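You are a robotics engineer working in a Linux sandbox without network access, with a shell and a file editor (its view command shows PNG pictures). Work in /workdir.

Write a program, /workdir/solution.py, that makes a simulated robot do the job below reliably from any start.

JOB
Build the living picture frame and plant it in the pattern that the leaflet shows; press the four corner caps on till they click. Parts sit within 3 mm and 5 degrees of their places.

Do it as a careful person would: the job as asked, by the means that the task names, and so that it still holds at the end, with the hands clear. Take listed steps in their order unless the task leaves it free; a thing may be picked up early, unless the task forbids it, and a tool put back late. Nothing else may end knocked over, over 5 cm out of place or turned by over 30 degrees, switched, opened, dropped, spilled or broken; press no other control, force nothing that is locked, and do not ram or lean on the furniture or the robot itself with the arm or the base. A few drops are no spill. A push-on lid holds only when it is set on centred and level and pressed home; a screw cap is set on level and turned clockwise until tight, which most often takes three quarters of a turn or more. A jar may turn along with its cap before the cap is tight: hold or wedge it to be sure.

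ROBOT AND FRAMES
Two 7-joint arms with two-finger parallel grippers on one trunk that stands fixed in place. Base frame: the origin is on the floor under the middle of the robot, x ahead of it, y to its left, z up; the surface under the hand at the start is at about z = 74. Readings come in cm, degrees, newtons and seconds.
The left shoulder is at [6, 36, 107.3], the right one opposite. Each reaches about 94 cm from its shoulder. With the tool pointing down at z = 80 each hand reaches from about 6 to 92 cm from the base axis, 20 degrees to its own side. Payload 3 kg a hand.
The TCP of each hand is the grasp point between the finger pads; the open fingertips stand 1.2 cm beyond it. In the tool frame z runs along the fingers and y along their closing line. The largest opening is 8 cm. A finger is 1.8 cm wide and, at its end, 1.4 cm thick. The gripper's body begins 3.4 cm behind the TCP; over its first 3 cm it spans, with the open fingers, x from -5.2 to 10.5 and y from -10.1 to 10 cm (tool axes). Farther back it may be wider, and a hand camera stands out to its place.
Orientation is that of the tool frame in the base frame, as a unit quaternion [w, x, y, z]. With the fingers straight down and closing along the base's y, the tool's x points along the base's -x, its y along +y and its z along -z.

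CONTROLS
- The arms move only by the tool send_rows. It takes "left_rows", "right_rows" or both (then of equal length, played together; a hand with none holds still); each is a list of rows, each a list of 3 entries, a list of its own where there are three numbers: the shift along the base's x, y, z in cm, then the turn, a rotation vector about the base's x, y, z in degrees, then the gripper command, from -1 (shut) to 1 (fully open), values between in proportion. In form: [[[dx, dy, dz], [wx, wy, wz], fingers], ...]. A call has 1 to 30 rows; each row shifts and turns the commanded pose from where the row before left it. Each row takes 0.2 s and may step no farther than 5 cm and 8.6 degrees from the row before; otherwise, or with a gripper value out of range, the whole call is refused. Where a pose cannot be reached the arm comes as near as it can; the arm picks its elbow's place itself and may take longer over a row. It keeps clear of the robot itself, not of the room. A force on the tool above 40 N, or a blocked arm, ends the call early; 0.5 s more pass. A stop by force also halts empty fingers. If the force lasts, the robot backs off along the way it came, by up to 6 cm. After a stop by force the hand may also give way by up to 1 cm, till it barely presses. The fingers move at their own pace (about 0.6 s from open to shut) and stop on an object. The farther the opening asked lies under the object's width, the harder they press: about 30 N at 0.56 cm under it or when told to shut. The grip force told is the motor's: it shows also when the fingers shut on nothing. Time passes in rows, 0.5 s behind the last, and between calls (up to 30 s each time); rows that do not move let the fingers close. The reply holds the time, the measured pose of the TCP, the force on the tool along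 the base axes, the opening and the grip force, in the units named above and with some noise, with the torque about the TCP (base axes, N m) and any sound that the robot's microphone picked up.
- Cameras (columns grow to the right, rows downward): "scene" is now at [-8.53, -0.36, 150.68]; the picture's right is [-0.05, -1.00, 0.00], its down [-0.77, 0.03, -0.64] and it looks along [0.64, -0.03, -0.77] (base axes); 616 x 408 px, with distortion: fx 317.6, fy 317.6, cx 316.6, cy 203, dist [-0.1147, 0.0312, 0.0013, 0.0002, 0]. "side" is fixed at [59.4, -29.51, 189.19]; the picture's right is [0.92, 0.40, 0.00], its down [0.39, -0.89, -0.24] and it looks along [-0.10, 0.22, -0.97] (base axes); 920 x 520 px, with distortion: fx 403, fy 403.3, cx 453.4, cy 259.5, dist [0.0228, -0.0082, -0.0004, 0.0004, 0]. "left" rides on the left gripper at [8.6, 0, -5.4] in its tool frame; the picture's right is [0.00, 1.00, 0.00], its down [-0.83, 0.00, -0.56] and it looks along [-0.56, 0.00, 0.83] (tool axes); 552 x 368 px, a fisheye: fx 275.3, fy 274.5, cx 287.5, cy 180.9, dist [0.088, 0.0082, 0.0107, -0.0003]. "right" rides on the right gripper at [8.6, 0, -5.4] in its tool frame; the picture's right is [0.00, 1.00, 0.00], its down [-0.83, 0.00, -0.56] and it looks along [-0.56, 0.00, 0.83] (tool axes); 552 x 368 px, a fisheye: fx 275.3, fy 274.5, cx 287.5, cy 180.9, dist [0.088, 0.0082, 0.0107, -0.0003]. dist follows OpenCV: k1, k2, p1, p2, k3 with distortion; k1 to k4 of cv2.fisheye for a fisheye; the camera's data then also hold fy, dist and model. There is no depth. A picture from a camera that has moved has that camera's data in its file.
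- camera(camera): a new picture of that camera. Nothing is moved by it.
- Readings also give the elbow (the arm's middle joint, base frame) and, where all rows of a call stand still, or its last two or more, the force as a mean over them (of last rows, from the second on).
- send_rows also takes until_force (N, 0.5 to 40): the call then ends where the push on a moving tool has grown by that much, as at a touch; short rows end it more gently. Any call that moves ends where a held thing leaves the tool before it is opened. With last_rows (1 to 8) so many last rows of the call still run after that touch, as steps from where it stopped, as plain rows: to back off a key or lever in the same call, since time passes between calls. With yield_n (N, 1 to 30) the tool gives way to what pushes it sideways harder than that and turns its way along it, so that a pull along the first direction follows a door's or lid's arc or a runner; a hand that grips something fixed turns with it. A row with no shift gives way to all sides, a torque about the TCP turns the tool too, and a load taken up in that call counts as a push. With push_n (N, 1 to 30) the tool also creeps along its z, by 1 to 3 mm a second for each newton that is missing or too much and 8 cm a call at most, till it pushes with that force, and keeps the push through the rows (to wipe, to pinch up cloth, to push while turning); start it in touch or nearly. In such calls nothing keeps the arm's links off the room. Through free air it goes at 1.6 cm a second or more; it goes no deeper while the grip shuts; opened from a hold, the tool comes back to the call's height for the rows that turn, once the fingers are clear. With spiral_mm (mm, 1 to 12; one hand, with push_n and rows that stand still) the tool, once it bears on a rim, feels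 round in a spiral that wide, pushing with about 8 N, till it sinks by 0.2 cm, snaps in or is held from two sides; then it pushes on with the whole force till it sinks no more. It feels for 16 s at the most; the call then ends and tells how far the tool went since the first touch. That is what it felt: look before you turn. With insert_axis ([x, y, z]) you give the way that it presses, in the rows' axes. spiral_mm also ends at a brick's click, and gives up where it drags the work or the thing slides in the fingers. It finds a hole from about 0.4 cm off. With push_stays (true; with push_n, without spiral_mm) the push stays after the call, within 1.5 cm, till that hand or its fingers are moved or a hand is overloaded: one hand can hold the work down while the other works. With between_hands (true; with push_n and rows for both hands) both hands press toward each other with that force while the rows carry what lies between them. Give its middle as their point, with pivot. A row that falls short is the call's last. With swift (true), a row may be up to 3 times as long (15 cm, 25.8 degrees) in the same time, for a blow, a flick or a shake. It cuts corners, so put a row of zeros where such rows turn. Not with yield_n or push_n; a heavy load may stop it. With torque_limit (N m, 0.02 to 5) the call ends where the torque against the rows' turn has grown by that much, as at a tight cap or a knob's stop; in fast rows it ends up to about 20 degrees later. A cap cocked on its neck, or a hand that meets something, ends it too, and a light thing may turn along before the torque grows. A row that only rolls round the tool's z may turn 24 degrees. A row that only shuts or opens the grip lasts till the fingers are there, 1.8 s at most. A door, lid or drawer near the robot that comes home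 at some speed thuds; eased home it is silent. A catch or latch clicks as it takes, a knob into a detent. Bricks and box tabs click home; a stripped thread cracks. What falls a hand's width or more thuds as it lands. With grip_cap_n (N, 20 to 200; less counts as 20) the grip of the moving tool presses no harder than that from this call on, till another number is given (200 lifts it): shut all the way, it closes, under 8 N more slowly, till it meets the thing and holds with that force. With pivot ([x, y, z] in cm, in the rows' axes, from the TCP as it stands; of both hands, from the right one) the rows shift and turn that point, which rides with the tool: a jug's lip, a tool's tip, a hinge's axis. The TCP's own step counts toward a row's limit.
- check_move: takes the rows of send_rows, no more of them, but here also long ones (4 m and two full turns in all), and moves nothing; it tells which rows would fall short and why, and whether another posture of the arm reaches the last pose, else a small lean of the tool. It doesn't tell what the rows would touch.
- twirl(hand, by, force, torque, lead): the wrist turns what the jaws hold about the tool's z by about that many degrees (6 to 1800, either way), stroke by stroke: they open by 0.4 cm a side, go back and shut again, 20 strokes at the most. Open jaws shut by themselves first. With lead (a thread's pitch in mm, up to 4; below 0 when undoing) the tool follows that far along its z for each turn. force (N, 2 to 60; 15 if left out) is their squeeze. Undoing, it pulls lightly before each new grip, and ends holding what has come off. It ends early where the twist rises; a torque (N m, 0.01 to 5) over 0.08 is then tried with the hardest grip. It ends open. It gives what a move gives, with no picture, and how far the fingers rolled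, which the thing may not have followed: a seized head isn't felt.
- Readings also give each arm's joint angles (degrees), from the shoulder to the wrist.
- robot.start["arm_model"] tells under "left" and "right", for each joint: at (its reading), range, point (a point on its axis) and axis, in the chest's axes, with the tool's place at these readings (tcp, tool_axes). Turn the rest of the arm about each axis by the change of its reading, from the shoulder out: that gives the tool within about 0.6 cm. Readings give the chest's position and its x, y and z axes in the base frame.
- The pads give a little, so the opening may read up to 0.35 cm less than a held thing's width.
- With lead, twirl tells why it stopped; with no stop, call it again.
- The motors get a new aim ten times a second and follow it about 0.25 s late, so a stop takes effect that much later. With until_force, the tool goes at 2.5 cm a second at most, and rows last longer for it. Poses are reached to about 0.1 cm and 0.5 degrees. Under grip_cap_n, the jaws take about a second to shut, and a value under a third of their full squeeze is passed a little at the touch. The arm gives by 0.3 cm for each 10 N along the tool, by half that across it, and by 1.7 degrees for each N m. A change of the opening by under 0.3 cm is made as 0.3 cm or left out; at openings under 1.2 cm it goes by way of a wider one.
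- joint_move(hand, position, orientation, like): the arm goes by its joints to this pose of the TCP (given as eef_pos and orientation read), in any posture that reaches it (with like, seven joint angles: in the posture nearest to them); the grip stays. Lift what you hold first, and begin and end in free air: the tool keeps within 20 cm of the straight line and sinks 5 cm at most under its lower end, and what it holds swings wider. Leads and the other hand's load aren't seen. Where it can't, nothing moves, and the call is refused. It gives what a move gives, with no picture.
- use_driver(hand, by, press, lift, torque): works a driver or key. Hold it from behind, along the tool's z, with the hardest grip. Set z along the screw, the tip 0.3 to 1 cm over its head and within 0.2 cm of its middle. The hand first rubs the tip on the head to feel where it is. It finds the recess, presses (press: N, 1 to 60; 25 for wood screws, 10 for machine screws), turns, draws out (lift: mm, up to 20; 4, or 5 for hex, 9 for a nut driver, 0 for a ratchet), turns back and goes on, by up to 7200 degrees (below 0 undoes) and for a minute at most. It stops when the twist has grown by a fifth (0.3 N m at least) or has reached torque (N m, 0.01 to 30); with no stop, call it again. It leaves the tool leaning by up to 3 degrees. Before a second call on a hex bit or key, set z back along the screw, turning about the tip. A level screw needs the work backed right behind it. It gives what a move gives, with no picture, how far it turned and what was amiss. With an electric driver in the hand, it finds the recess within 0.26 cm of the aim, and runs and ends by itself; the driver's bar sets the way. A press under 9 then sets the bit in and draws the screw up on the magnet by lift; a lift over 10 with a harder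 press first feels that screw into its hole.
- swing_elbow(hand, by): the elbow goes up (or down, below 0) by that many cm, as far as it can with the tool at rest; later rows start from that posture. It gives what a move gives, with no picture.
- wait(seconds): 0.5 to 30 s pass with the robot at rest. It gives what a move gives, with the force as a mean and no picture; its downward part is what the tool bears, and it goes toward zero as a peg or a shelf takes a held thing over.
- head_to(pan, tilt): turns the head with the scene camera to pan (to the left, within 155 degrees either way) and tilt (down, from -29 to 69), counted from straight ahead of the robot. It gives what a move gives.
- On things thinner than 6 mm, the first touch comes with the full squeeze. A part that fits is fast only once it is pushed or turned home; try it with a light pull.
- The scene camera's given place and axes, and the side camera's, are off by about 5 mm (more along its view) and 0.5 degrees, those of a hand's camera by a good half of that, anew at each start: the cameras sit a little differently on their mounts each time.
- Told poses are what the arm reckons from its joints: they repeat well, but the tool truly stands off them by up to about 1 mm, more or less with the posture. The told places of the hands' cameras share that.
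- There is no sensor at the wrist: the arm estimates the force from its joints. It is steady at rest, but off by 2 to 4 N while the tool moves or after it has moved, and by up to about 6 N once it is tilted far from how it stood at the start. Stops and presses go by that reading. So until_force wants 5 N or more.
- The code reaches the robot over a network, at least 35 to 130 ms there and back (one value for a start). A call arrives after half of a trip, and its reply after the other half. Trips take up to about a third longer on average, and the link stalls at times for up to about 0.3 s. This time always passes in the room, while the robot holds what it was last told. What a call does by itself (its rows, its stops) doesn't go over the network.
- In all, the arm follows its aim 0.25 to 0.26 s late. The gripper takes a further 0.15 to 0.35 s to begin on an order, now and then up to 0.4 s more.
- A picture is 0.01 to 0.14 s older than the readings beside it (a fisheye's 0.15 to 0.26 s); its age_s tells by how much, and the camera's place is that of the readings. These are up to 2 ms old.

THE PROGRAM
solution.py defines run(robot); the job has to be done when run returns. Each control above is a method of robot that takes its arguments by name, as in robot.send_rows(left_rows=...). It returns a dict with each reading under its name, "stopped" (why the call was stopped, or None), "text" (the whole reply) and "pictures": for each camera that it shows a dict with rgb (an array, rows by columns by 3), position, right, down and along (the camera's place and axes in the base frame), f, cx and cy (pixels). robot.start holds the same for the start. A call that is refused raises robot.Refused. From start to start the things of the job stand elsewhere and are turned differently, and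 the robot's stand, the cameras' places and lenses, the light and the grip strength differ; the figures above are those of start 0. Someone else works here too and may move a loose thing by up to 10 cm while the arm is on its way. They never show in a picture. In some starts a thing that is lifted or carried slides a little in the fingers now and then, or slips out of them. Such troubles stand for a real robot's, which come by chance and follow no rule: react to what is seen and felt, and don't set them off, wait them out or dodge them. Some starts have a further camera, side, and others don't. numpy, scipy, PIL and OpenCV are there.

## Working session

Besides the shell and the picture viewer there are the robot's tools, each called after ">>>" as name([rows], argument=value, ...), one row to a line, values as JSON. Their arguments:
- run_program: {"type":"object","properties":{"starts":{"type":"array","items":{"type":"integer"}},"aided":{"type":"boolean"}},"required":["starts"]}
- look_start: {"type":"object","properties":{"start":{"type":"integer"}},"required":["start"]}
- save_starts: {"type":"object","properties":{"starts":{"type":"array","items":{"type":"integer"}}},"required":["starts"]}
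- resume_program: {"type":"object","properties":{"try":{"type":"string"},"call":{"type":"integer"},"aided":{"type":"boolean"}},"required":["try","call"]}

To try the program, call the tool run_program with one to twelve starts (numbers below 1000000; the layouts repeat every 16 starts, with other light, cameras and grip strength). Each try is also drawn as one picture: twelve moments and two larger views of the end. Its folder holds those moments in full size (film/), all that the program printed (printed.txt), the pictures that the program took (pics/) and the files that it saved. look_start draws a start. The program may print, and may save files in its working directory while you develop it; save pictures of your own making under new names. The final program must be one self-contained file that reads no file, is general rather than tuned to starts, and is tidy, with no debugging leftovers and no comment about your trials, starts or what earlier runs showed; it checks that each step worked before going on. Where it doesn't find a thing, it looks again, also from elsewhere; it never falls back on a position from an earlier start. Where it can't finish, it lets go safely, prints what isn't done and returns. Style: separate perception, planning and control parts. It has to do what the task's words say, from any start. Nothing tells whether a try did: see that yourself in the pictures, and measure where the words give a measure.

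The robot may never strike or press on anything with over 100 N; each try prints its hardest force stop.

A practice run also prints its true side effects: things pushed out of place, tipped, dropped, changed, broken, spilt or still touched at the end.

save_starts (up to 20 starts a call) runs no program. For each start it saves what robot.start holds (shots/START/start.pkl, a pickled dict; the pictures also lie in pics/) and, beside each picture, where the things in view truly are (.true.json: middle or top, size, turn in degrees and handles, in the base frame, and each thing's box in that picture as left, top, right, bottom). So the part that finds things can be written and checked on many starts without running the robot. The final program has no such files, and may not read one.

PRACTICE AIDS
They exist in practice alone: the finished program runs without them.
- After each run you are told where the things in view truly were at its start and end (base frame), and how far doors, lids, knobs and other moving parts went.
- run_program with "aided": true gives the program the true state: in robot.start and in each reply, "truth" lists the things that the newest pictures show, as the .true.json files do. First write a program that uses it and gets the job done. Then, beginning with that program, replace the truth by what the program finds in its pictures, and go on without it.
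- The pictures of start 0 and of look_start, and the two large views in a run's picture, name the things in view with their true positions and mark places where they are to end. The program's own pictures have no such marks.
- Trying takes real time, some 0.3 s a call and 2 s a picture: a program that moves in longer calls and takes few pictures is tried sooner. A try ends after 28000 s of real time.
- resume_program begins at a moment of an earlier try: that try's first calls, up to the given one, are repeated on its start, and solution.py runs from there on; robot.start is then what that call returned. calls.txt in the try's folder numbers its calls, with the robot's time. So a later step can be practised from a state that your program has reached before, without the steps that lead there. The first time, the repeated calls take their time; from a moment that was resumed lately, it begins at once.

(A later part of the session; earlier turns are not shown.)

```bash
cd /workdir; cat src/0*.py src/10_geometry.py src/20_kit.py
```

```text
"""Builds the living picture frame and plants it in the pattern of the leaflet.

The file has five parts: geometry, the kit's models, perception, planning and
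control; the job itself comes last. Lengths are in cm, angles in degrees, and a
pose is a 4 x 4 matrix in the robot's base frame unless it says otherwise.
"""
import itertools
from collections import Counter
from dataclasses import dataclass, field
from functools import cache, cached_property

import cv2
import numpy as np
from scipy.optimize import linear_sum_assignment
from scipy.spatial.transform import Rotation

# ======================================================================
# Geometry
# ======================================================================

X, Y, Z = np.eye(3)


def unit(vectors):
    return vectors / np.maximum(np.linalg.norm(vectors, axis=-1, keepdims=True), 1e-9)


def make_pose(axes=np.eye(3), place=(0.0, 0.0, 0.0)):
    pose = np.zeros(np.shape(axes)[:-2] + (4, 4))
    pose[..., :3, :3], pose[..., :3, 3], pose[..., 3, 3] = axes, place, 1.0
    return pose


def shift(*place):
    return make_pose(place=np.ravel(place))


def turn(axis, degrees):
    vectors = unit(np.asarray(axis, float)) * np.asarray(degrees, float)[..., None]
    return make_pose(Rotation.from_rotvec(vectors, degrees=True).as_matrix())


def small_motion(steps):
    """The pose for three shifts followed by a rotation vector."""
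    steps = np.asarray(steps, float)
    return make_pose(Rotation.from_rotvec(steps[..., 3:], degrees=True).as_matrix(), steps[..., :3])


def rotation_vector(pose):
    return Rotation.from_matrix(pose[..., :3, :3]).as_rotvec(degrees=True)


def inverse(pose):
    return np.linalg.inv(pose)


def carry(pose, points):
    """The points as the pose, or each of several poses, places them."""
    if pose.ndim == 2:
        return points @ pose[:3, :3].T + pose[:3, 3]
    return points @ pose[:, :3, :3].transpose(0, 2, 1) + pose[:, None, :3, 3]


def angle_between(a, b):
    return np.degrees(np.arccos(np.clip(np.sum(unit(a) * unit(b), axis=-1), -1.0, 1.0)))


def swing(source, target):
    """The least turn that takes one direction into another."""
    axis = np.cross(source, target)
    return turn(axis if np.linalg.norm(axis) > 1e-6 else X, angle_between(source, target))


def turned_in_place(pose, rotation):
    return make_pose(rotation[..., :3, :3] @ pose[..., :3, :3], pose[..., :3, 3])


def distance(a, b):
    return float(np.linalg.norm(a[:3, 3] - b[:3, 3]))


def small_size(motion):
    """One measure for a small motion, in which 10 degrees count as much as 1 cm."""
    return float(np.linalg.norm(motion[:3, 3]) + np.linalg.norm(rotation_vector(motion)) / 10)


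class Boxes:
    """A set of oriented boxes, the stand-in for anything solid."""

    def __init__(self, poses=(), halves=()):
        self.poses = np.reshape(np.asarray(poses, float), (-1, 4, 4))
        self.halves = np.reshape(np.asarray(halves, float), (-1, 3))

    @classmethod
    def spanning(cls, *spans):
        """Boxes along the axes, each given as (x0, x1, y0, y1, z0, z1)."""
        spans = np.reshape(spans, (-1, 3, 2))
        return cls([shift(span.mean(1)) for span in spans], np.abs(np.diff(spans)) / 2)

    @classmethod
    def union(cls, sets):
        return sum(sets, cls())

    def __add__(self, other):
        return Boxes(np.concatenate([self.poses, other.poses]), np.concatenate([self.halves, other.halves]))

    def moved(self, pose):
        return Boxes(pose @ self.poses, self.halves)

    def grown(self, margin):
        return Boxes(self.poses, np.maximum(self.halves + margin, 0.01))

    def near(self, point, radius):
        keep = np.linalg.norm(np.maximum(np.abs(self.local(point[None])[:, 0]) - self.halves, 0), axis=1) < radius
        return Boxes(self.poses[keep], self.halves[keep])

    def local(self, points):
        """The points in every box's own frame: boxes x points x 3."""
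        return (points[None] - self.poses[:, None, :3, 3]) @ self.poses[:, :3, :3]

    def corners(self):
        signs = np.array(list(itertools.product((-1, 1), repeat=3)))
        return carry(self.poses, signs * self.halves[:, None])

    def pieces(self, length):
        """The same solid, cut into boxes that are no longer than this."""
        poses, halves = [], []
        for pose, half in zip(self.poses, self.halves):
            counts = np.ceil(2 * half / length).astype(int)
            for index in np.ndindex(*counts):
                poses.append(pose @ shift((2 * np.array(index) + 1 - counts) * half / counts))
                halves.append(half / counts)
        return Boxes(poses, halves)

    def contain(self, points):
        inside = np.zeros(len(points), bool)
        for pose, half in zip(self.poses, self.halves):
            inside |= (np.abs((points - pose[:3, 3]) @ pose[:3, :3]) < half).all(1)
        return inside

    def hide(self, eye, points):
        """For each point, whether a box lies between it and the eye."""
        start = self.local(eye[None])
        ray = self.local(points) - start
        ray[np.abs(ray) < 1e-9] = 1e-9
        middle, spread = -start / ray, self.halves[:, None] / np.abs(ray)
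        enter, leave = (middle - spread).max(2), (middle + spread).min(2)
        return ((enter < leave) & (enter < 1) & (leave > 0)).any(0)

    def clearance(self, others, poses, enough=2.0):
        """The gap to the other boxes for each pose of these (below 0: they overlap)."""
        result = np.full(len(poses), enough)
        for own, half in zip(self.poses, self.halves):
            placed = poses @ own
            offsets = others.local(placed[:, :3, 3])
            apart = np.linalg.norm(np.maximum(np.abs(offsets) - others.halves[:, None], 0), axis=2)
            box, row = np.nonzero(apart < np.linalg.norm(half) + enough)
            axes = others.poses[box, :3, :3].transpose(0, 2, 1) @ placed[row, :3, :3]
            np.minimum.at(result, row, separation(others.halves[box], half, axes, offsets[box, row]))
        return result


def separation(half_a, half_b, axes, offset):
    """The widest gap along any separating axis; box b has these axes and this offset in box a's frame."""
    own = np.broadcast_to(np.eye(3), axes.shape)
    theirs = axes.transpose(0, 2, 1)
    crossed = np.cross(own[:, :, None], theirs[:, None]).reshape(-1, 9, 3)
    tests = unit(np.concatenate([own, theirs, crossed], axis=1))
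    gaps = np.abs(tests @ offset[:, :, None])[..., 0] - (np.abs(tests) @ half_a[:, :, None])[..., 0]
    gaps -= np.abs(tests @ axes) @ half_b
    return np.where(np.linalg.norm(tests, axis=2) > 0.5, gaps, -np.inf).max(1)
# ======================================================================
# The kit, the workplace and the hand
# ======================================================================

PIN_X, PIN_Y, PIN_HEIGHT = 6.4, 12.2, 4.95
BOARD_THICKNESS, GROOVE_DEPTH, FRAME_HEIGHT, CELL_PITCH = 1.2, 0.4, 4.0, 5.8
MAT_THICKNESS = 0.9
LEAFLET_SIZE, LEAFLET_GAP, LEAFLET_LEAN = (42.0, 29.7), 15.3, 30.0


def outline_edges(rings, spacing):
    """Samples the edges of the solid that these closed rings span.

    Each row holds a point, the edge's direction and the normals of the two faces that meet there.
    """
    rings = np.asarray(rings, float)
    ahead = np.roll(rings, -1, axis=1)
    axis = unit(np.cross(rings[0], ahead[0]).sum(0))
    if axis @ (rings[-1] - rings[0]).mean(0) < 0:
        return outline_edges(rings[::-1], spacing)
    walls = unit(np.cross(ahead[:-1] - rings[:-1] + ahead[1:] - rings[1:], rings[1:] - rings[:-1]))
    lid = np.broadcast_to(axis, walls[:1].shape)
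    faces = np.concatenate([-lid, walls, lid])
    edges = [(rings, ahead, faces[:-1], faces[1:]), (rings[:-1], rings[1:], walls, np.roll(walls, 1, axis=1))]
    rows = []
    for group in edges:
        for start, end, first, second in zip(*(part.reshape(-1, 3) for part in group)):
            count = max(1, round(np.linalg.norm(end - start) / spacing))
            rows += [(start + (end - start) * (i + 0.5) / count, unit(end - start), first, second)
                     for i in range(count)]
    return np.array(rows)


def marking_edges(ring, normal, spacing):
    """Samples a closed line that lies in a face, such as the rim of a hole."""
    rows = []
    for start, end in zip(ring, np.roll(ring, -1, axis=0)):
        count = max(1, round(np.linalg.norm(end - start) / spacing))
        rows += [(start + (end - start) * (i + 0.5) / count, unit(end - start), normal, normal) for i in range(count)]
    return np.array(rows)


def circle(radius, x, y, z, count=16):
    angles = np.arange(count) * 2 * np.pi / count
    return np.stack([x + radius * np.cos(angles), y + radius * np.sin(angles), np.full(count, z)], axis=1)


def rectangle(half_x, half_y, z):
    return np.array([(-half_x, -half_y, z), (half_x, -half_y, z), (half_x, half_y, z), (-half_x, half_y, z)])


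def rounded_square(half, radius, z):
    angles = np.radians([quarter * 90 + step * 30 for quarter in range(4) for step in range(4)])
    centres = np.repeat([(1, 1), (-1, 1), (-1, -1), (1, -1)], 4, axis=0) * (half - radius)
    return np.c_[centres + radius * np.c_[np.cos(angles), np.sin(angles)], np.full(16, z)]


def slat_edges(half_profile, thickness, holes=()):
    """A slat along x, from the half of its side view at positive x, listed from the bottom up."""
    profile = list(half_profile) + [(-x, z) for x, z in reversed(half_profile)]
    rings = [[(x, y, z) for x, z in profile] for y in (-thickness / 2, thickness / 2)]
    rims = [marking_edges(circle(0.39, side * x, 0, z, 12), Z * facing, 1.0)
            for x, z, facing in holes for side in (-1, 1)]
    return np.concatenate([outline_edges(rings, 0.45), *rims])


@dataclass(eq=False)
class Kind:
    """A sort of part. Its frame has x along its length and z up, as it sits in the finished picture."""
    name: str
    materials: tuple
    count: int
    edges: np.ndarray
    body: Boxes
    bites: tuple          # how far the fingertips may reach down it, the best first
    entry: float          # how far over its seat it may first touch something
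    symmetry: int = 2
    rounding: float = 0.0
    crown: Boxes = field(default_factory=Boxes)

    @cached_property
    def solid(self):
        return self.body + self.crown

    @cached_property
    def half(self):
        return np.abs(self.edges[:, 0]).max((0,))

    @cached_property
    def core(self):
        """Boxes that lie inside the body and may hide its edges."""
        return self.body.grown(-0.13) if self.is_slat else Boxes()

    @property
    def is_slat(self):
        return self.symmetry == 2

    @cached_property
    def rests(self):
        """The ways in which the part may lie: upright, on its side and upside down."""
        return np.array([turn(X, angle) for angle in (0, 90, 180)])

    def depth(self, poses):
        """How far the part's lowest point lies under its middle."""
        return -(poses[..., 2, :3] @ self.edges[::2, 0].T).min(-1)

    @cached_property
    def twins(self):
        """The turns that leave the part looking the same."""
        return np.array([turn(Z, 360 * k / self.symmetry) for k in range(self.symmetry)])


def notch(middle):
    return [(middle + 0.65, 1.9), (middle + 0.45, 1.7), (middle + 0.45, 0.2),
            (middle - 0.45, 0.2), (middle - 0.45, 1.7), (middle - 0.65, 1.9)]


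LONG_SIDE = Kind(
    "long side", ("red",), 2,
    slat_edges([(13.2, -2), (13.2, 0), (11.2, 0), (11.2, 2)], 2.0, [(PIN_Y, 0, 1), (PIN_Y, -2, -1)]),
    Boxes.spanning((-13.2, 13.2, -1, 1, -2, 0), (-11.2, 11.2, -1, 1, -2, 2)), (2.3, 1.7, 0.95), 4.95, rounding=0.1)
SHORT_SIDE = Kind(
    "short side", ("red",), 2,
    slat_edges([(5.4, -2), (5.4, 0), (7.4, 0), (7.4, 2)], 2.0, [(PIN_X, 2, 1), (PIN_X, 0, -1)]),
    Boxes.spanning((-7.4, 7.4, -1, 1, 0, 2), (-5.4, 5.4, -1, 1, -2, 2)), (2.3, 1.7, 0.95), 2.95, rounding=0.1)
LONG_DIVIDER = Kind(
    "long divider", ("pale",), 1,
    slat_edges([(11.05, -1.9), (11.15, -1.8), (11.15, 1.65), (10.9, 1.9), *notch(CELL_PITCH), *notch(0)[:3]], 0.8),
    Boxes.spanning((-11.15, 11.15, -0.4, 0.4, -1.9, 0.2),
                   *[(side * a, side * b, -0.4, 0.4, -1.9, 1.9) for a, b in ((0.45, 5.35), (6.25, 11.15))
                     for side in (-1, 1)]), (2.2, 1.6, 0.65), 4.4)
SHORT_DIVIDER = Kind(
    "short divider", ("pale",), 3,
    slat_edges([(0.45, 0), (0.45, -1.5), (0.65, -1.7), (5.15, -1.7), (5.3, -1.55), (5.3, 1.45), (5.05, 1.7)], 0.8),
    Boxes.spanning((-5.3, 5.3, -0.4, 0.4, 0, 1.7),
                   *[(side * 0.45, side * 5.3, -0.4, 0.4, -1.7, 1.7) for side in (-1, 1)]), (2.0, 1.5, 0.65), 4.0)
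CAP = Kind(
    "cap", ("brass", "gold"), 4,
    outline_edges([circle(radius, 0, 0, z, 24) for radius, z in ((0.85, -0.65), (0.85, 0.5), (0.5, 0.7))], 0.25),
    Boxes([turn(Z, angle) for angle in (0, 60, 120)], [(0.85, 0.42, 0.65)] * 3), (1.1, 1.35, 0.85), 0.95, symmetry=24)
PLUG = Kind(
    "plug", ("soil",), 8,
    outline_edges([rounded_square(*ring) for ring in ((1.98, 0.5, -1.5), (2.28, 0.55, 1.25), (1.95, 0.5, 1.5))], 0.3),
    Boxes.spanning((-2.22, 2.22, -1.85, 1.85, -1.45, 1.5), (-1.85, 1.85, -2.22, 2.22, -1.45, 1.5)),
    (1.15, 2.2), 4.0, symmetry=4,
    crown=Boxes([shift(0, 0, 3.35) @ turn(Z, angle) for angle in (0, 60, 120)], [(1.7, 0.95, 1.1)] * 3)
    + Boxes.spanning((-0.5, 0.5, -0.5, 0.5, 1.5, 2.5)))
KINDS = (LONG_SIDE, SHORT_SIDE, CAP, LONG_DIVIDER, SHORT_DIVIDER, PLUG)

# The board's frame lies in the middle of its top, with x towards the leaflet and y to the left.
PINS = [(x * PIN_X, y * PIN_Y) for x in (1, -1) for y in (1, -1)]
CELLS = [(x * CELL_PITCH, y * CELL_PITCH) for x in (0.5, -0.5) for y in (1.5, 0.5, -0.5, -1.5)]
BOARD = Kind(
    "base board", ("pale",), 1,
    np.concatenate([outline_edges([rectangle(7.4, 13.2, z) for z in (-BOARD_THICKNESS, 0)], 0.5),
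                    marking_edges(rectangle(0.45, 11.2, 0), Z, 0.7)]),
    Boxes.spanning((-7.4, 7.4, -13.2, 13.2, -BOARD_THICKNESS, 0)), (), 0.0,
    crown=Boxes.spanning(*[(x - 0.3, x + 0.3, y - 0.3, y + 0.3, 0, PIN_HEIGHT) for x, y in PINS]))

# The hand in the tool's frame.
FINGERTIP = 1.2
CAMERA_MOUNT = make_pose(np.array([(0, 1, 0), (-0.8274, 0, -0.5616), (-0.5616, 0, 0.8274)]).T, (8.6, 0, -5.4))
POINTING_DOWN = turn(Y, 180)
PALM = Boxes.spanning((-2.3, 2.3, -10.2, 10.2, -7.0, -3.4), (-3.2, 3.2, -10.4, 10.4, -11.5, -6.5),
                      (-5.2, -2.0, -1.9, 1.9, -8.1, -4.2))
CAMERA_BODY = Boxes.spanning((7.3, 11.3, -1.7, 1.7, -8.4, -4.6), (3.0, 8.0, -1.0, 1.0, -10.0, -6.3))
WRIST = Boxes.spanning((-6.5, 6.5, -8.5, 8.5, -15.0, -10.5), (-5.5, 5.5, -5.5, 5.5, -29.0, -15.0))


def fingers(opening):
    inner = opening / 2
    one = Boxes.spanning((-0.9, 0.9, inner, inner + 1.45, -0.8, FINGERTIP),
                         (-1.05, 1.05, inner + 1.0, inner + 2.65, -3.5, -2.3))
    one += Boxes([shift(0, inner + 1.65, -1.45) @ turn(X, 35)], [(1.0, 0.36, 1.1)])
    return one + one.moved(turn(Z, 180))


def hand_boxes(opening):
    return fingers(opening) + PALM + CAMERA_BODY + WRISTcat: 'src/0*.py': No such file or directory
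```

```bash
cd /workdir; cat src/30_views.py src/35_fit.py
```

```text
# ======================================================================
# Perception: pictures
# ======================================================================


# A colour is the log of red over green, of blue over green, and of green, each less that of the mat.
# Per material: its mean, and its spread towards grey, round grey and in brightness.
GREY = np.array([0.23, 0.10])
MATERIALS = {
    "mat": ((0.0, 0.0, 0.0), (0.045, 0.035, 0.5)),
    "table": ((0.275, 0.04, 0.55), (0.04, 0.025, 0.45)),
    "grey": ((0.22, 0.10, -0.3), (0.04, 0.04, 1.0)),
    "red": ((0.66, -0.22, -0.5), (0.08, 0.045, 0.55)),
    "pale": ((0.465, -0.235, 0.15), (0.06, 0.035, 0.45)),
    "soil": ((0.43, -0.11, -0.85), (0.06, 0.045, 0.5)),
    "brass": ((0.40, -0.80, -0.6), (0.25, 0.09, 0.8)),
    "gold": ((0.36, -0.42, 0.05), (0.12, 0.04, 0.35)),
    "green": ((-0.01, -0.19, -0.2), (0.09, 0.04, 0.35)),
    "blue": ((0.15, 0.13, 0.0), (0.06, 0.035, 0.35)),
    "purple": ((0.43, 0.32, -0.35), (0.06, 0.04, 0.4)),
}
PLANTS = ("gold", "green", "blue", "purple")
BACKGROUND = ("mat", "table", "grey")


def colour_of(rgb):
    logs = np.log(rgb + 1.0)
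    return np.stack([logs[..., 0] - logs[..., 1], logs[..., 2] - logs[..., 1], logs[..., 1]], axis=-1)


def likelihood(colours, material):
    mean, spread = MATERIALS[material]
    a, b = unit(mean[:2] - GREY)
    sheen = 0.25 * np.linalg.norm(mean[:2] - GREY)  # the brighter a surface looks, the greyer
    axes = np.array([(a, -b, 0), (b, a, 0), (sheen, 0, 1)]) / spread
    squares = np.square((colours - np.float32(mean)) @ axes.astype(np.float32)).sum(-1)
    return (1 + squares / 8) ** -5.5 / np.float32(np.prod(spread))


class Eye:
    """What is known of one camera: how it really sits on its mount, and how it renders the mat's colour."""

    def __init__(self):
        self.correction = np.eye(4)
        self.mat_colour = np.zeros(3)


class View:
    """One picture. For a hand's camera it also keeps the tool's pose and the fingers' opening."""

    def __init__(self, picture, eye, tool_place=None, opening=8.0):
        self.rgb = np.asarray(picture["rgb"])
        self.eye = eye
        self.focal = np.array([picture["f"], picture.get("fy", picture["f"])], float)
        self.centre = np.array([picture["cx"], picture["cy"]], float)
        self.distortion = np.r_[picture.get("dist", ()), np.zeros(5)][:5]
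        self.fisheye = picture.get("model") == "fisheye"
        axes = Rotation.from_matrix(np.array([picture[name] for name in ("right", "down", "along")]).T).as_matrix()
        self.told = make_pose(axes, picture["position"])
        self.tool, self.cover = None, Boxes()
        if tool_place is not None:
            self.tool = make_pose((self.told @ inverse(CAMERA_MOUNT))[:3, :3], tool_place)
            self.told = self.tool @ CAMERA_MOUNT
            self.cover = (fingers(opening + 0.45).grown(0.15) + PALM.grown(0.3)).moved(self.tool)

    @property
    def pose(self):
        return self.told @ self.eye.correction

    def lens(self, points):
        """Pixels of points that are given in the camera's frame."""
        k = self.distortion
        if self.fisheye:
            radius = np.hypot(points[..., 0], points[..., 1]) + 1e-9
            angle = np.minimum(np.arctan2(radius, points[..., 2]), 1.6)
            square = angle * angle
            scale = angle * (1 + square * (k[0] + square * (k[1] + square * (k[2] + square * k[3])))) / radius
            return points[..., :2] * scale[..., None] * self.focal + self.centre
        x, y = np.moveaxis(points[..., :2] / np.maximum(points[..., 2:], 1e-3), -1, 0)
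        square = np.minimum(x * x + y * y, 2.0)
        scale = 1 + square * (k[0] + square * (k[1] + square * k[4]))
        bent = (x * scale + 2 * k[2] * x * y + k[3] * (square + 2 * x * x),
                y * scale + k[2] * (square + 2 * y * y) + 2 * k[3] * x * y)
        return np.stack(bent, axis=-1) * self.focal + self.centre

    def project(self, points):
        return self.lens(carry(inverse(self.pose), points))

    def frames(self, pixels, border=2):
        return ((pixels >= border) & (pixels <= np.array(self.rgb.shape[1::-1]) - 1 - border)).all(-1)

    def shows(self, points, blockers=Boxes()):
        return self.frames(self.project(points)) & ~(self.cover + blockers).hide(self.pose[:3, 3], points)

    def silhouette(self, boxes):
        """The pixels that these boxes cover."""
        mask = np.zeros(self.rgb.shape[:2], np.uint8)
        for corners in self.project(boxes.pieces(5.0).corners()):
            if self.frames(corners, -60).any():
                cv2.fillConvexPoly(mask, cv2.convexHull(np.round(corners).astype(np.int32)), 1)
        return mask > 0

    @cached_property
    def unobstructed(self):
        return ~self.silhouette(self.cover)

    def smooth(self, sigma):
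        return cv2.GaussianBlur(self.rgb.astype(np.float32), (0, 0), sigma)

    @cached_property
    def sharp(self):
        return self.smooth(0.7)

    def colours(self):
        return colour_of(self.smooth(0.9)) - self.eye.mat_colour.astype(np.float32)

    @cached_property
    def shares(self):
        colours = self.colours()
        odds = np.array([likelihood(colours, material) for material in MATERIALS])
        return dict(zip(MATERIALS, np.uint8(255 * odds / odds.sum(0))))

    def material(self, *names):
        """For each pixel, the chance that it shows one of these materials."""
        return sum(self.shares[name].astype(np.float32) for name in names) / 255

    @cached_property
    def grain(self):
        """How steep a change in brightness the picture's noise alone makes."""
        return float(np.median(np.linalg.norm(np.diff(self.sharp[::4], axis=1), axis=2)))


def sample(image, pixels):
    """The image's values at these pixels, of any shape."""
    flat = pixels.reshape(-1, 2).astype(np.float32)
    padded = np.zeros((-(-len(flat) // 1024) * 1024 or 1024, 2), np.float32)
    padded[:len(flat)] = np.clip(flat, -1e4, 1e4)
    values = cv2.remap(image, padded.reshape(-1, 1024, 2), None, cv2.INTER_LINEAR, borderMode=cv2.BORDER_REPLICATE)
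    return values.reshape(len(padded), -1)[:len(flat)].reshape(pixels.shape[:-1] + image.shape[2:])


def plane_grid(pose, half_x, half_y, step):
    """Points of the pose's x-y plane; rows run along x and columns along y."""
    x, y = np.meshgrid(np.arange(-half_x, half_x + 1e-6, step), np.arange(-half_y, half_y + 1e-6, step), indexing="ij")
    return carry(pose, np.stack([x, y, np.zeros_like(x)], axis=-1))
# ======================================================================
# Perception: fitting a model to the edges in pictures
# ======================================================================

EDGE_NOISE = 1.5                                             # pixels
POSTURE_NOISE = np.array([0.03, 0.03, 0.03, 0.06, 0.06, 0.06])   # of a camera's told pose
MOUNT_NOISE = np.array([0.3, 0.3, 0.7, 0.35, 0.35, 0.35])
SEARCH_STEP = 0.5                                            # pixels


class Trace:
    """The edges of a model that one view should show, and where that view has them."""

    def __init__(self, kind, pose, view, blockers):
        points, directions, first, second = kind.edges.transpose(1, 0, 2)
        eye = carry(inverse(pose), view.pose[:3, 3])
        rays = unit(points - eye)
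        facing = np.stack([-(first * rays).sum(1), -(second * rays).sum(1)])
        outline = (facing.max(0) > 0) & (facing.min(0) <= 0)
        bend = (first * second).sum(1)
        marking = (bend > 0.999) & (facing.min(0) > 0.25)
        crease = (bend < 0.75) & (facing.min(0) > 0.18)
        across = unit(np.cross(directions, rays))
        across *= np.where((across * (first + second)).sum(1) < 0, -1, 1)[:, None]
        points = points + kind.rounding * (np.where(outline[:, None], across, unit(first + second))
                                           - (first + second) / (1 + bend)[:, None]) * ~marking[:, None]
        keep = np.flatnonzero(outline | marking | crease)
        own = (kind.core + kind.crown.grown(0.15)).moved(pose)
        keep = keep[view.shows(carry(pose, points[keep]), blockers + own)]
        self.kind, self.view, self.points = kind, view, points[keep]
        self.outline = outline[keep]
        grazing = (bend < 0.5) & (facing.max(0) < 0.18)
        self.trust = np.select([outline & grazing, crease], [0.25, 0.5], 1.0)[keep]
        self.pixels = view.project(carry(pose, self.points))
        along = unit(view.project(carry(pose, self.points + 0.01 * directions[keep])) - self.pixels)
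        outward = view.project(carry(pose, self.points + 0.01 * across[keep])) - self.pixels
        self.normals = along[:, ::-1] * (1, -1)
        self.normals *= np.where((self.normals * outward).sum(1) < 0, -1, 1)[:, None]
        self.offsets = self.weights = np.zeros(len(keep))

    def profiles(self, image, offsets):
        along = self.normals[:, ::-1] * (1, -1)
        lines = self.pixels[:, None] + offsets[:, None] * self.normals[:, None]
        return sum(sample(image, lines + side * along[:, None]) for side in (-1.0, 0.0, 1.0)) / 3

    def take_peaks(self, strength, offsets, reach):
        """Keeps the strongest peak of each line, nearer ones preferred."""
        inner = strength[:, 1:-1]
        peaks = (inner >= strength[:, :-2]) & (inner > strength[:, 2:])
        merit = peaks * inner * np.exp(-0.5 * (offsets[1:-1] / (0.7 * reach)) ** 2)
        rows, best = np.arange(len(merit)), merit.argmax(1) + 1
        left, top, right = (strength[rows, best + side] for side in (-1, 0, 1))
        between = np.clip(0.5 * (left - right) / np.minimum(left - 2 * top + right, -1e-9), -1, 1)
        self.offsets = offsets[best] + between * (offsets[1] - offsets[0])
        return np.where(merit.max(1) > 0, top, 0.0)

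    def find_edges(self, reach):
        """Looks along each normal for a step in colour."""
        offsets = np.arange(-reach - 1.5, reach + 1.6, SEARCH_STEP)
        colours = self.profiles(self.view.sharp, offsets)
        steps = colours[:, 2:] - colours[:, :-2]
        grey = steps.mean(2, keepdims=True)
        strength = np.linalg.norm(grey + 2.0 * (steps - grey), axis=2)
        top = self.take_peaks(strength, offsets[1:-1], reach)
        floor = 1.5 * self.view.grain + 0.8
        self.weights = np.clip(top / floor - 1, 0, 1) * self.trust

    def find_borders(self, reach):
        """Looks along each outline's normal for the place where the part's material ends."""
        offsets = np.arange(-reach - 4.0, reach + 4.1, 1.0)
        share = self.profiles(self.view.material(*self.kind.materials), offsets)
        kernel = np.array([[1, 1, 1, 0, -1, -1, -1]], np.float32) / 3
        strength = cv2.filter2D(share, -1, kernel)[:, 3:-3] if len(share) else share[:, 3:-3]
        self.weights = np.clip(2 * self.take_peaks(strength, offsets[3:-3], reach) - 0.4, 0, 1) * self.outline

    def linearise(self, pose, pivot, camera):
        """Misfits in pixels, and how they change with small motions about the pivot and of the camera."""
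        points = carry(inverse(camera) @ pose, self.points)
        pixels = self.view.lens(points + np.array([np.zeros(3), X, Y, Z])[:, None] * 1e-3)
        slope = ((pixels[1:] - pixels[0]) * self.normals).sum(2).T / 1e-3
        misfit = ((pixels[0] - self.pixels) * self.normals).sum(1) - self.offsets
        own = slope @ camera[:3, :3].T @ pivot[:3, :3]
        arms = carry(inverse(pivot) @ pose, self.points)
        return misfit, np.c_[own, np.radians(np.cross(arms, own))], -np.c_[slope, np.radians(np.cross(points, slope))]

    def votes(self):
        """For each point of the outline: whether an edge lies there, and whether the material ends there."""
        self.find_edges(2.5)
        edge = self.weights / self.trust * np.exp(-0.5 * (self.offsets / 1.2) ** 2)
        inside, outside = self.profiles(self.view.material(*self.kind.materials), np.array([-3.0, 3.0])).T
        return np.stack([edge * np.maximum(inside, 0.3), inside * (1 - outside)], axis=1)[self.outline]


def fit_pose(kind, guess, views, spread, borders=(), edges=(3.0, 1.5), blockers=Boxes(), pivot=None, calibrate=False):
    """Refines a pose, first on the material's borders and then on edges, within the reaches given in pixels.

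    The spread tells how far the guess may be off along and about the pivot's axes, which are the base
    frame's unless told otherwise. With calibrate, the mount of the views' camera is corrected as well.
    """
    pivot = shift(guess[:3, 3]) if pivot is None else pivot
    eye, pose, offset = views[0].eye, guess, inverse(pivot) @ guess
    noise = np.r_[spread, MOUNT_NOISE if calibrate else np.full(6, 1e-4), np.tile(POSTURE_NOISE, len(views))]
    state = np.zeros(len(noise))
    if calibrate:
        state[6:12] = np.r_[eye.correction[:3, 3], rotation_vector(eye.correction)]
    for finder, reach in [(Trace.find_borders, r) for r in borders] + [(Trace.find_edges, r) for r in edges]:
        traces = [Trace(kind, pose, view, blockers) for view in views]
        for trace in traces:
            finder(trace, reach)
        for tolerance in (reach, 0.6 * reach, 0.4 * reach):
            normal, pull = np.diag(noise ** -2.0), -state / noise ** 2
            for index, trace in enumerate(traces):
                own = np.arange(6) + 12 + 6 * index
                misfit, by_model, by_camera = trace.linearise(pose, pivot, trace.view.pose @ small_motion(state[own]))
                weights = trace.weights / (1 + (misfit / tolerance) ** 2) ** 2 / EDGE_NOISE ** 2
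                rows, columns = np.c_[by_model, by_camera, by_camera], np.r_[:12, own]
                normal[np.ix_(columns, columns)] += rows.T @ (rows * weights[:, None])
                pull[columns] -= rows.T @ (weights * misfit)
            step = np.linalg.solve(normal, pull)
            state += step
            pivot = pivot @ small_motion(step[:6])
            pose = pivot @ offset
            if calibrate:
                eye.correction = small_motion(state[6:12])
    return pose


def support(kind, pose, views, blockers=Boxes()):
    """How well the pictures bear a pose out, from 0 to 1. Little outline in view counts as little support."""
    votes = np.concatenate([Trace(kind, pose, view, blockers).votes() for view in views])
    return float(votes.mean(1).sum() / max(len(votes), 15))
```

```bash
cd /workdir; cat src/40_bench.py src/45_find.py src/50_scene.py
```

```text
# ======================================================================
# Perception: the workplace
# ======================================================================

SURFACE_HEIGHT = 74.0


def spot_board(view):
    """Rough poses of the base board, the best first: a patch of pale wood in a ring of green mat."""
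    step, level = 0.5, SURFACE_HEIGHT + MAT_THICKNESS + BOARD_THICKNESS
    grid = plane_grid(shift(62, 0, level), 45, 55, step)
    pixels = view.project(grid)
    redness = sample(view.colours(), pixels)[..., 0]
    redness = np.clip(redness - np.percentile(redness[view.frames(pixels)], 4), 0, 0.42)
    found = []
    for yaw in range(-40, 41, 5):
        x, y, _ = np.abs(np.moveaxis(plane_grid(turn(Z, -yaw), 20, 20, step), -1, 0))
        inside, ring = (x < 7) & (y < 13), (x < 11) & (y < 16.5) & ((x > 8.5) | (y > 14))
        score = cv2.filter2D(redness, -1, (inside / inside.sum() - ring / ring.sum()).astype(np.float32))
        found.append((score.max(), shift(grid.reshape(-1, 3)[score.argmax()]) @ turn(Z, yaw)))
    score, pose = max(found, key=lambda entry: entry[0])
    return pose if score > 0.17 else None


def learn_mat_colour(board, views):
    """Takes the greenest third of what lies round the board for the mat's colour in this camera."""
    points = plane_grid(board @ shift(0, 0, -BOARD_THICKNESS), 14, 20, 0.7).reshape(-1, 3)
    colours = np.concatenate([sample(colour_of(view.smooth(2.0)), view.project(points[view.shows(points)]))
                              for view in views])
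    green = colours[colours[:, 0] < np.percentile(colours[:, 0], 15) + 0.08]
    views[0].eye.mat_colour = np.median(green, axis=0)


def calibrate_on_board(guess, views, level_known=False):
    """The board's pose as this hand's camera sees it, or None; corrects the camera's mount on the way."""
    learn_mat_colour(guess, views)
    eye, results = views[0].eye, []
    for rise in (0.0,) if level_known else (0.0, -1.0, 1.0):
        eye.correction = np.eye(4)
        pose = fit_pose(BOARD, shift(0, 0, rise) @ guess, views, (2, 2, 0.01, 0.03, 0.03, 5),
                        borders=(30, 18, 10, 6), edges=(), calibrate=True)
        pose = fit_pose(BOARD, pose, views, (1, 1, 0.01 if level_known else 1, 0.03, 0.03, 2),
                        (5, 4), (3, 2, 1.5, 1.5), calibrate=True)
        results.append((support(BOARD, pose, views), pose, eye.correction))
    score, pose, eye.correction = max(results, key=lambda entry: entry[0])
    return pose if score > 0.65 else None


def ground_picture(views, grid, *materials):
    """For each point of a grid, the mean chance over the views that it shows these materials."""
    total, count = np.zeros(grid.shape[:2]), np.zeros(grid.shape[:2])
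    for view in views:
        pixels = view.project(grid)
        seen = view.frames(pixels) * sample(view.unobstructed.astype(np.float32), pixels)
        total += seen * sample(view.material(*materials), pixels)
        count += seen
    return total / np.maximum(count, 1)


def measure_mat(board, views):
    """The mat's extent in the board's frame, as x0, x1, y0, y1."""
    step, half_x, half_y = 0.25, 45, 65
    grid = plane_grid(board @ shift(0, 0, -BOARD_THICKNESS), half_x, half_y, step)
    green = cv2.morphologyEx(np.uint8(ground_picture(views, grid, "mat", "green") > 0.4), cv2.MORPH_OPEN, np.ones((7, 7)))
    x, y = (np.flatnonzero(green.sum(axis) * step > 6) * step for axis in (1, 0))
    return np.r_[x[[0, -1]] - half_x, y[[0, -1]] - half_y] + np.tile((-step / 2, step / 2), 2)


def read_pattern(leaflet, view):
    """The plants of the leaflet's picture from above, far row first and each row from the left, or None."""
    step = 0.06
    grid = plane_grid(leaflet, LEAFLET_SIZE[1] / 2 + 2, LEAFLET_SIZE[0] / 2 + 2, step)[::-1, ::-1]
    pixels = view.project(grid)
    seen = view.frames(pixels) & (sample(view.unobstructed.astype(np.float32), pixels) > 0.5)
    wood = np.uint8(seen & (sample(view.material("red"), pixels) > 0.4))
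    outlines, _ = cv2.findContours(cv2.morphologyEx(wood, cv2.MORPH_CLOSE, np.ones((13, 13))),
                                   cv2.RETR_EXTERNAL, cv2.CHAIN_APPROX_SIMPLE)
    for outline in sorted(outlines, key=cv2.contourArea, reverse=True):
        left, top, width, height = cv2.boundingRect(outline)
        square_on = cv2.contourArea(outline) > 0.85 * width * height
        if not (square_on and width * step > 7 and 1.55 < width / height < 2.05):
            continue
        colours = sample(view.colours(), pixels)
        scale = np.array([height / 14.8, width / 26.4])
        plants = []
        for x, y in CELLS:
            row, column = np.array([top + height / 2, left + width / 2]) - scale * (x, y)
            patch = colours[int(row - scale[0]):int(row + scale[0]), int(column - scale[1]):int(column + scale[1])]
            plants.append(np.median(patch.reshape(-1, 3), axis=0))
        names = name_plants(plants, PLANTS * 2)
        return names if all(names) else None
    return None


def name_plants(colours, names):
    """Shares the names out among these colours of leaves, by their hue; one that suits none gets no name."""
    hues = np.array([MATERIALS[name][0][:2] for name in names]) - GREY
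    misfit = angle_between((np.array(colours)[:, :2] - GREY)[:, None], hues[None])
    return [names[column] if misfit[row, column] < 55 else "" for row, column in zip(*linear_sum_assignment(misfit))]


class Bench:
    """What stays in place: the base board, the mat and table under it, the leaflet and the surroundings."""

    def __init__(self, board):
        self.board = board
        self.mat = (-25.0, 35.0, -45.0, 45.0)
        self.leaflet = board @ shift(LEAFLET_GAP, 0, -BOARD_THICKNESS) @ turn(Y, LEAFLET_LEAN - 90) \
            @ shift(LEAFLET_SIZE[1] / 2, 0, 0)
        self.stands = Boxes()

    @property
    def screen(self):
        return Boxes([self.leaflet @ shift(0, 0, -0.3)], [(LEAFLET_SIZE[1] / 2, LEAFLET_SIZE[0] / 2, 0.3)])

    @property
    def tall(self):
        """The leaflet, and the wall beyond the table's right edge."""
        return self.screen + Boxes.spanning((-60, 60, -75, -61.5, -10, 90)).moved(self.board)

    @property
    def solids(self):
        mat, table = -BOARD_THICKNESS, -BOARD_THICKNESS - MAT_THICKNESS
        trays = (-5, 60, self.mat[3] + 8, self.mat[3] + 50, table, table + 5)
        flat = Boxes.spanning((*self.mat, table - 3, mat), (-40, 60, -90, 90, table - 10, table), trays)
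        return (flat + BOARD.solid).moved(self.board) + self.stands + self.tall

    @property
    def clutter(self):
        """The layer over the table in which a part may be, wherever it has been moved to."""
        return Boxes.spanning((-40, 60, -90, 90, -10, 5.6)).moved(self.board)

    def add_stand(self, divider):
        """Notes the four little blocks that an upright divider stands between."""
        x = 0.7 * divider.kind.half[0]
        blocks = Boxes.spanning(*[(end - 0.9, end + 0.9, -1.1, 1.1, 0, 0.9) for end in (-x, x)])
        self.stands += blocks.moved(divider.pose @ shift(0, 0, -divider.kind.half[2]))

    def ground(self, points):
        """The height of the board, the mat or the table under each point."""
        x, y, _ = np.moveaxis(carry(inverse(self.board), points), -1, 0)
        on_mat = (x > self.mat[0]) & (x < self.mat[1]) & (y > self.mat[2]) & (y < self.mat[3])
        on_board = (np.abs(x) < BOARD.half[0]) & (np.abs(y) < BOARD.half[1])
        return self.board[2, 3] - BOARD_THICKNESS * ~on_board - MAT_THICKNESS * ~on_mat
# ======================================================================
# Perception: finding the parts
# ======================================================================

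VOXEL = 0.4
FOUND = 0.55                      # the least support for a part that is taken as found
CONFIRMED = 0.7                   # and for one that needs no second search
LOOSE = (1, 1, 1, 12, 12, 12)     # spreads of a part's pose: in any attitude,
RESTING = (1, 1, 0.05, 0.3, 0.3, 8)  # and flat on the ground


@dataclass(eq=False)
class Part:
    kind: Kind
    pose: np.ndarray
    plant: str = ""

    @property
    def boxes(self):
        return self.kind.solid.moved(self.pose)

    @property
    def place(self):
        return self.pose[:3, 3]

    @property
    def tilt(self):
        return angle_between(self.pose[:3, 2], Z)


def boxes_of(parts):
    return Boxes.union(part.boxes for part in parts)


def grounded(bench, kind, poses):
    poses = poses.copy()
    poses[..., 2, 3] = bench.ground(poses[..., :3, 3]) + kind.depth(poses)
    return poses


def levelled(bench, kind, pose):
    """The pose flat on the ground that this one is close to, or None."""
    upward = max([*pose[:3, :3].T, *-pose[:3, :3].T], key=lambda axis: axis[2])
    flat = grounded(bench, kind, turned_in_place(pose, swing(upward, Z)))
    return flat if angle_between(upward, Z) < 2 + 28 / kind.half[0] and distance(flat, pose) < 0.45 else None


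class Hull:
    """A block of space, carved by several views down to where parts may be."""

    def __init__(self, bench, views, low, high):
        self.bench, self.views, self.low = bench, views, np.r_[low, bench.board[2, 3] - 2.4]
        self.shape = np.ceil(np.r_[np.subtract(high, low), 10.5] / VOXEL).astype(int)
        self.points = (np.indices(self.shape).reshape(3, -1).T * VOXEL + self.low).astype(np.float32)
        self.above = self.points[:, 2] > bench.ground(self.points) - VOXEL / 2
        self.lookups, self.seen = [], np.zeros(len(self.points), np.float32)
        for view in views:
            pixels = view.project(self.points)
            framed = view.frames(pixels)
            lookup = np.where(framed, np.round(pixels) @ (1, view.rgb.shape[1]), 0).astype(np.int32)
            clear = framed & view.unobstructed.ravel()[lookup] & ~bench.screen.hide(view.pose[:3, 3], self.points)
            self.lookups.append(np.where(clear, lookup, -1))
            self.seen += clear

    def evidence(self, kind, known):
        """Near 1 where the views show this material unexplained, and below 0 where they see past."""
        alike = boxes_of(part for part in known if part.kind.materials == kind.materials)
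        if kind.materials == BOARD.materials:
            alike += BOARD.body.moved(self.bench.board) + self.bench.stands
        total, explained = np.zeros(len(self.points), np.float32), alike.grown(0.1) + self.bench.screen
        for view, lookup in zip(self.views, self.lookups):
            vote = view.material(*kind.materials) * ~view.silhouette(explained) - 2 * view.material(*BACKGROUND)
            total += np.append(vote, 0).astype(np.float32)[lookup]
        return np.clip(total / np.maximum(self.seen, 2), -1, 1) * self.above

    def rate(self, evidence, kind, poses):
        """How well the evidence fills the part's body at each pose and ends round it."""
        points, weights = probes(kind)
        cells = np.clip(np.round((carry(poses, points) - self.low) / VOXEL).astype(int), 0, self.shape - 1)
        values = evidence.reshape(self.shape)[cells[..., 0], cells[..., 1], cells[..., 2]]
        return np.where(weights > 0, values, np.maximum(values, 0)) @ weights

    def propose(self, kind, known, random):
        """A few distinct poses that suit the evidence."""
        evidence = self.evidence(kind, known)
        seeds = np.flatnonzero(evidence > 0.3)
        seeds = seeds[~boxes_of(known).grown(0.3).contain(self.points[seeds])]
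        if not len(seeds):
            return []
        count, odds = int(1500 * kind.half[0]), evidence[seeds].astype(float) ** 3
        places = self.points[random.choice(seeds, count, p=odds / odds.sum())]
        rest = random.integers(len(kind.rests), size=count)
        poses = turned_in_place(make_pose(kind.rests[rest, :3, :3], places), turn(Z, random.uniform(0, 360, count)))
        poses[count // 5:] = grounded(self.bench, kind, poses[count // 5:])
        rating, proposals = self.rate(evidence, kind, poses), []
        for _ in range(12):
            best = rating.argmax()
            proposals.append(self.improve(evidence, kind, poses[best], random))
            near = np.linalg.norm(poses[:, :3, 3] - poses[best, :3, 3], axis=1) < 1.0 + 0.15 * kind.half[0]
            rating[near & (rest == rest[best])] = -np.inf
        proposals.sort(key=lambda entry: -entry[0])
        return [pose for value, pose in proposals[:6] if value > max(0.1, proposals[0][0] - 0.3)]

    def improve(self, evidence, kind, pose, random):
        reach = np.r_[0.3 + 0.06 * kind.half[0], 0.35, 0.35, 4, 20 / (2 + kind.half[0]), 40 / (2 + kind.half[0])]
        for scale in np.geomspace(1.3, 0.3, 8):
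            steps = random.normal(size=(80, 6)) * reach * scale * (random.random((80, 6)) < 0.6)
            steps[0] = 0
            trials = pose @ small_motion(steps)
            rating = self.rate(evidence, kind, trials)
            pose = trials[rating.argmax()]
        return rating.max(), pose


@cache
def probes(kind):
    """Points in and just round a part's body, weighted for and against."""
    points = np.random.default_rng(0).uniform(-1, 1, (4000, 3)) * (kind.half + 1.0)
    count = int(30 + 5 * kind.half[0])
    inside = points[kind.body.grown(-0.15).contain(points)][:count]
    around = points[kind.body.grown(1.0).contain(points) & ~kind.solid.grown(0.35).contain(points)][:count]
    return np.r_[inside, around], np.r_[np.full(len(inside), 1 / len(inside)), np.full(len(around), -0.7 / len(around))]


def best_views(kind, pose, views, blockers):
    """The views that show most of a part, and largest."""
    points = carry(pose, kind.edges[::5, 0])
    merit = np.array([view.shows(points, blockers).mean() / distance(view.pose, pose) for view in views])
    return [views[index] for index in np.argsort(-merit)[:5] if merit[index] > 0.25 * merit.max()]


def refine(bench, kind, guess, views, blockers):
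    """The support and the pose of a part near the guess; flat on the ground where the pictures allow that."""
    pose = fit_pose(kind, guess, views, LOOSE, (8, 5, 4), (3, 2), blockers)
    score, flat = support(kind, pose, views, blockers), levelled(bench, kind, pose)
    if flat is not None:
        flat = fit_pose(kind, flat, views, RESTING, (), (3, 2, 1.5), blockers)
        flat_score = support(kind, flat, views, blockers) + 0.04
        if flat_score > score:
            return flat_score, flat
    return score, pose


def look_alikes(bench, kind, pose):
    """Other poses at about the same place, which a fit cannot reach by small steps."""
    if kind.is_slat:
        lift = shift(0, 0, (pose - grounded(bench, kind, pose))[2, 3])
        rolled = [lift @ grounded(bench, kind, pose @ turn(X, angle)) for angle in (90, 180, 270)]
        return rolled + [pose @ shift(along, 0, 0) for along in (-0.8, 0.8)]
    upright = make_pose(place=pose[:3, 3])
    turned = [upright @ turn(Z, yaw) for yaw in range(0, 360 // kind.symmetry, 30)] + [pose @ turn(X, 180)]
    return [grounded(bench, kind, pose) for pose in turned]


def find_part(hull, kind, known, random):
    """One more part of this kind, beyond the known ones, or None."""
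    bench, others, fits = hull.bench, boxes_of(known), []
    for guess in hull.propose(kind, known, random):
        blockers = (others + bench.screen).near(guess[:3, 3], 25)
        if views := best_views(kind, guess, hull.views, blockers):
            score, pose = refine(bench, kind, guess, views, blockers)
            if kind.body.clearance(others, pose[None])[0] > -0.4:
                fits.append((score, pose, views, blockers))
    if not fits:
        return None
    score, pose, views, blockers = max(fits, key=lambda fit: fit[0])
    rivals = [refine(bench, kind, guess, views, blockers) for guess in look_alikes(bench, kind, pose)]
    score, pose = max([(score, pose), *rivals], key=lambda fit: fit[0])
    return Part(kind, pose) if score > FOUND else None


def leaf_colour(plug, views, blockers):
    points = carry(plug.pose, np.concatenate([circle(0.8, 0, 0, z, 8) for z in (3.0, 3.6)]))
    colours = [sample(view.colours(), view.project(points[view.shows(points, blockers)]))
               for view in best_views(PLUG, plug.pose, views, blockers)]
    return np.median(np.concatenate([[(*GREY, 0)], *colours]), axis=0)
# ======================================================================
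# Perception: keeping track of the parts
# ======================================================================


@dataclass(eq=False)
class Slot:
    """A place in the finished picture, in the board's frame, and the part that has been seen to sit there."""
    kind: Kind
    pose: np.ndarray
    plant: str = ""
    part: Part = None

    def takes(self, part):
        return part.kind is self.kind and part.plant == self.plant

    def misfit(self, board, pose):
        """How far a pose lies from this place, and by what angle it is turned."""
        offset = inverse(board @ self.pose) @ pose
        angles = np.linalg.norm(rotation_vector(offset @ self.kind.twins), axis=1)
        return np.linalg.norm(offset[:3, 3]), angle_between(offset[:3, 2], Z) if self.kind is CAP else angles.min()

    def __str__(self):
        return f"{self.plant} {self.kind.name} at x {self.pose[0, 3]:.1f}, y {self.pose[1, 3]:.1f} of the board".strip()


def leaflet_steps(pattern):
    """The slots, step by step in the leaflet's order."""
    across = turn(Z, 90)
    return [
        [Slot(LONG_SIDE, shift(x, 0, LONG_SIDE.half[2]) @ across) for x in (PIN_X, -PIN_X)],
        [Slot(SHORT_SIDE, shift(0, y, SHORT_SIDE.half[2])) for y in (PIN_Y, -PIN_Y)],
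        [Slot(CAP, shift(x, y, FRAME_HEIGHT + 0.65)) for x, y in PINS],
        [Slot(LONG_DIVIDER, shift(0, 0, LONG_DIVIDER.half[2] - GROOVE_DEPTH) @ across)],
        [Slot(SHORT_DIVIDER, shift(0, y, SHORT_DIVIDER.half[2])) for y in (0, CELL_PITCH, -CELL_PITCH)],
        [Slot(PLUG, shift(x, y, PLUG.half[2]), plant) for (x, y), plant in zip(CELLS, pattern)],
    ]


class Scene:
    """The bench, the parts that have been found on it and the slots that they have been put into."""

    def __init__(self, bench, pattern):
        self.bench, self.pattern, self.parts = bench, pattern, []
        self.steps = leaflet_steps(pattern)
        self.slots = [slot for step in self.steps for slot in step]

    @property
    def loose(self):
        return [part for part in self.parts if all(slot.part is not part for slot in self.slots)]

    def missing(self, kind):
        return kind.count - sum(part.kind is kind for part in self.parts)

    def forget(self, part):
        self.parts = [other for other in self.parts if other is not part]
        for slot in self.slots:
            if slot.part is part:
                slot.part = None

    def blockers(self, without=None):
        """What may hide a part from a camera."""
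        pins = BOARD.crown.moved(self.bench.board)
        return boxes_of(part for part in self.parts if part is not without) + self.bench.screen + pins

    def obstacles(self, without=None):
        """What the hand must keep clear of; the tips of leaves may be brushed."""
        return self.bench.solids + Boxes.union((part.kind.body + part.kind.crown.grown(-0.35)).moved(part.pose)
                                               for part in self.parts if part is not without)

    def search(self, views, low, high):
        """Drops loose parts that these views do not bear out, and looks between two corners for missing ones."""
        for part in self.loose:
            blockers = self.blockers(part)
            near = [view for view in best_views(part.kind, part.pose, views, blockers)
                    if distance(view.pose, part.pose) < 45]
            if len(near) > 1 and sum(Trace(part.kind, part.pose, view, blockers).outline.sum() for view in near) > 30:
                score, pose = refine(self.bench, part.kind, part.pose, near, blockers)
                if score < CONFIRMED:
                    self.forget(part)
                elif small_size(inverse(part.pose) @ pose) > 0.3:
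                    part.pose = pose
        hull, random = Hull(self.bench, views, low, high), np.random.default_rng(len(views))
        for kind in (LONG_SIDE, SHORT_SIDE, LONG_DIVIDER, SHORT_DIVIDER, PLUG, CAP):
            while self.missing(kind) and (part := find_part(hull, kind, self.parts, random)):
                self.parts.append(part)
        self.name_plugs(views)

    def name_plugs(self, views):
        plugs = [part for part in self.parts if part.kind is PLUG]
        left = Counter(self.pattern) - Counter(plug.plant for plug in plugs)
        if new := [plug for plug in plugs if not plug.plant]:
            colours = [leaf_colour(plug, views, self.blockers(plug)) for plug in new]
            for plug, plant in zip(new, name_plants(colours, list(left.elements()))):
                plug.plant = plant
                if not plant:
                    self.forget(plug)

    def track(self, part, view, cover=Boxes()):
        """Corrects a part's pose from a close picture; tells whether the part is still there."""
        kind, blockers = part.kind, (self.blockers(part) + cover).near(part.place, 20)
        flat = levelled(self.bench, kind, part.pose)
        resting = flat is not None and np.allclose(flat[2], part.pose[2], atol=0.06)
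        spread = RESTING if resting else (0.6, 0.6, 0.15, *np.full(2, 14 / kind.half[0]), 6)
        fits = [fit_pose(kind, part.pose @ shift(along, 0, 0), [view], spread, (14, 8, 5), (4, 3, 2), blockers)
                for along in ((0, -0.6, 0.6) if kind.is_slat else (0,))]
        scores = [support(kind, pose, [view], blockers) - 0.03 * distance(pose, part.pose) for pose in fits]
        if max(scores) < FOUND:
            return False
        part.pose = fits[np.argmax(scores)]
        return True

    def stranger_near(self, point, view):
        """Whether the picture shows something within a hand's reach of this point that no known part accounts for."""
        grid = plane_grid(shift(*point[:2], self.bench.ground(point)), 7.5, 7.5, 0.25)
        pixels = view.project(grid)
        fixed = BOARD.solid.moved(self.bench.board) + self.bench.stands
        known = view.silhouette((self.blockers() + fixed).grown(0.7).near(point, 25))
        strange = view.material("red", "pale", "soil", "brass") * (view.unobstructed & ~known)
        patch = np.uint8(view.frames(pixels) & (sample(strange, pixels) > 0.6))
        return bool(cv2.erode(patch, np.ones((5, 5))).any())

    def board_in(self, view, board, held=None):
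        """The board's pose, corrected by one picture."""
        return fit_pose(BOARD, board, [view], (0.06, 0.06, 0.01, 0.02, 0.02, 0.12), (), (4, 3, 2),
                        self.blockers().grown(0.25) + (held.boxes.grown(0.6) if held else Boxes()))

    def track_held(self, part, view):
        """Corrects the pose of a part that may have slid between the pads; tells whether it was seen there."""
        kind, in_tool = part.kind, inverse(view.tool) @ part.pose
        square = max(0.6, 3 / kind.half[0])
        spread, fits = (0.5, 0.04, 0.3, square, 5, square), []
        for slide, pitch in itertools.product((0, -0.7, 0.7), (0, -9, 9)):
            guess = view.tool @ shift(slide, 0, 0) @ turn(Y, pitch) @ in_tool
            pose = fit_pose(kind, guess, [view], spread, (20, 12, 6) if fits else (), (8, 5, 3, 2), pivot=view.tool)
            moved = small_size(inverse(part.pose) @ pose)
            fits.append((support(kind, pose, [view]) - 0.02 * moved, pose))
        score, pose = max(fits, key=lambda fit: fit[0])
        if score > 0.4:
            part.pose = pose
        return score > 0.4

    def examine(self, slot, part, views, board):
        """The support for a part sitting in a slot or near it; its pose is set to the best fit."""
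        kind, blockers = slot.kind, self.blockers(part).grown(-0.05) + BOARD.body.grown(-0.05).moved(board)
        seat = board @ slot.pose
        spread = (0.3, 0.3, 0.3, *np.full(3, max(1.5, 8 / kind.half[0])))
        fits = [fit_pose(kind, shift(0, 0, rise) @ seat, views, spread, (), (5, 3, 2), blockers) for rise in (0, 0.4)]
        scores = [support(kind, pose, views, blockers) for pose in fits]
        part.pose = fits[np.argmax(scores)]
        return max(scores)
```

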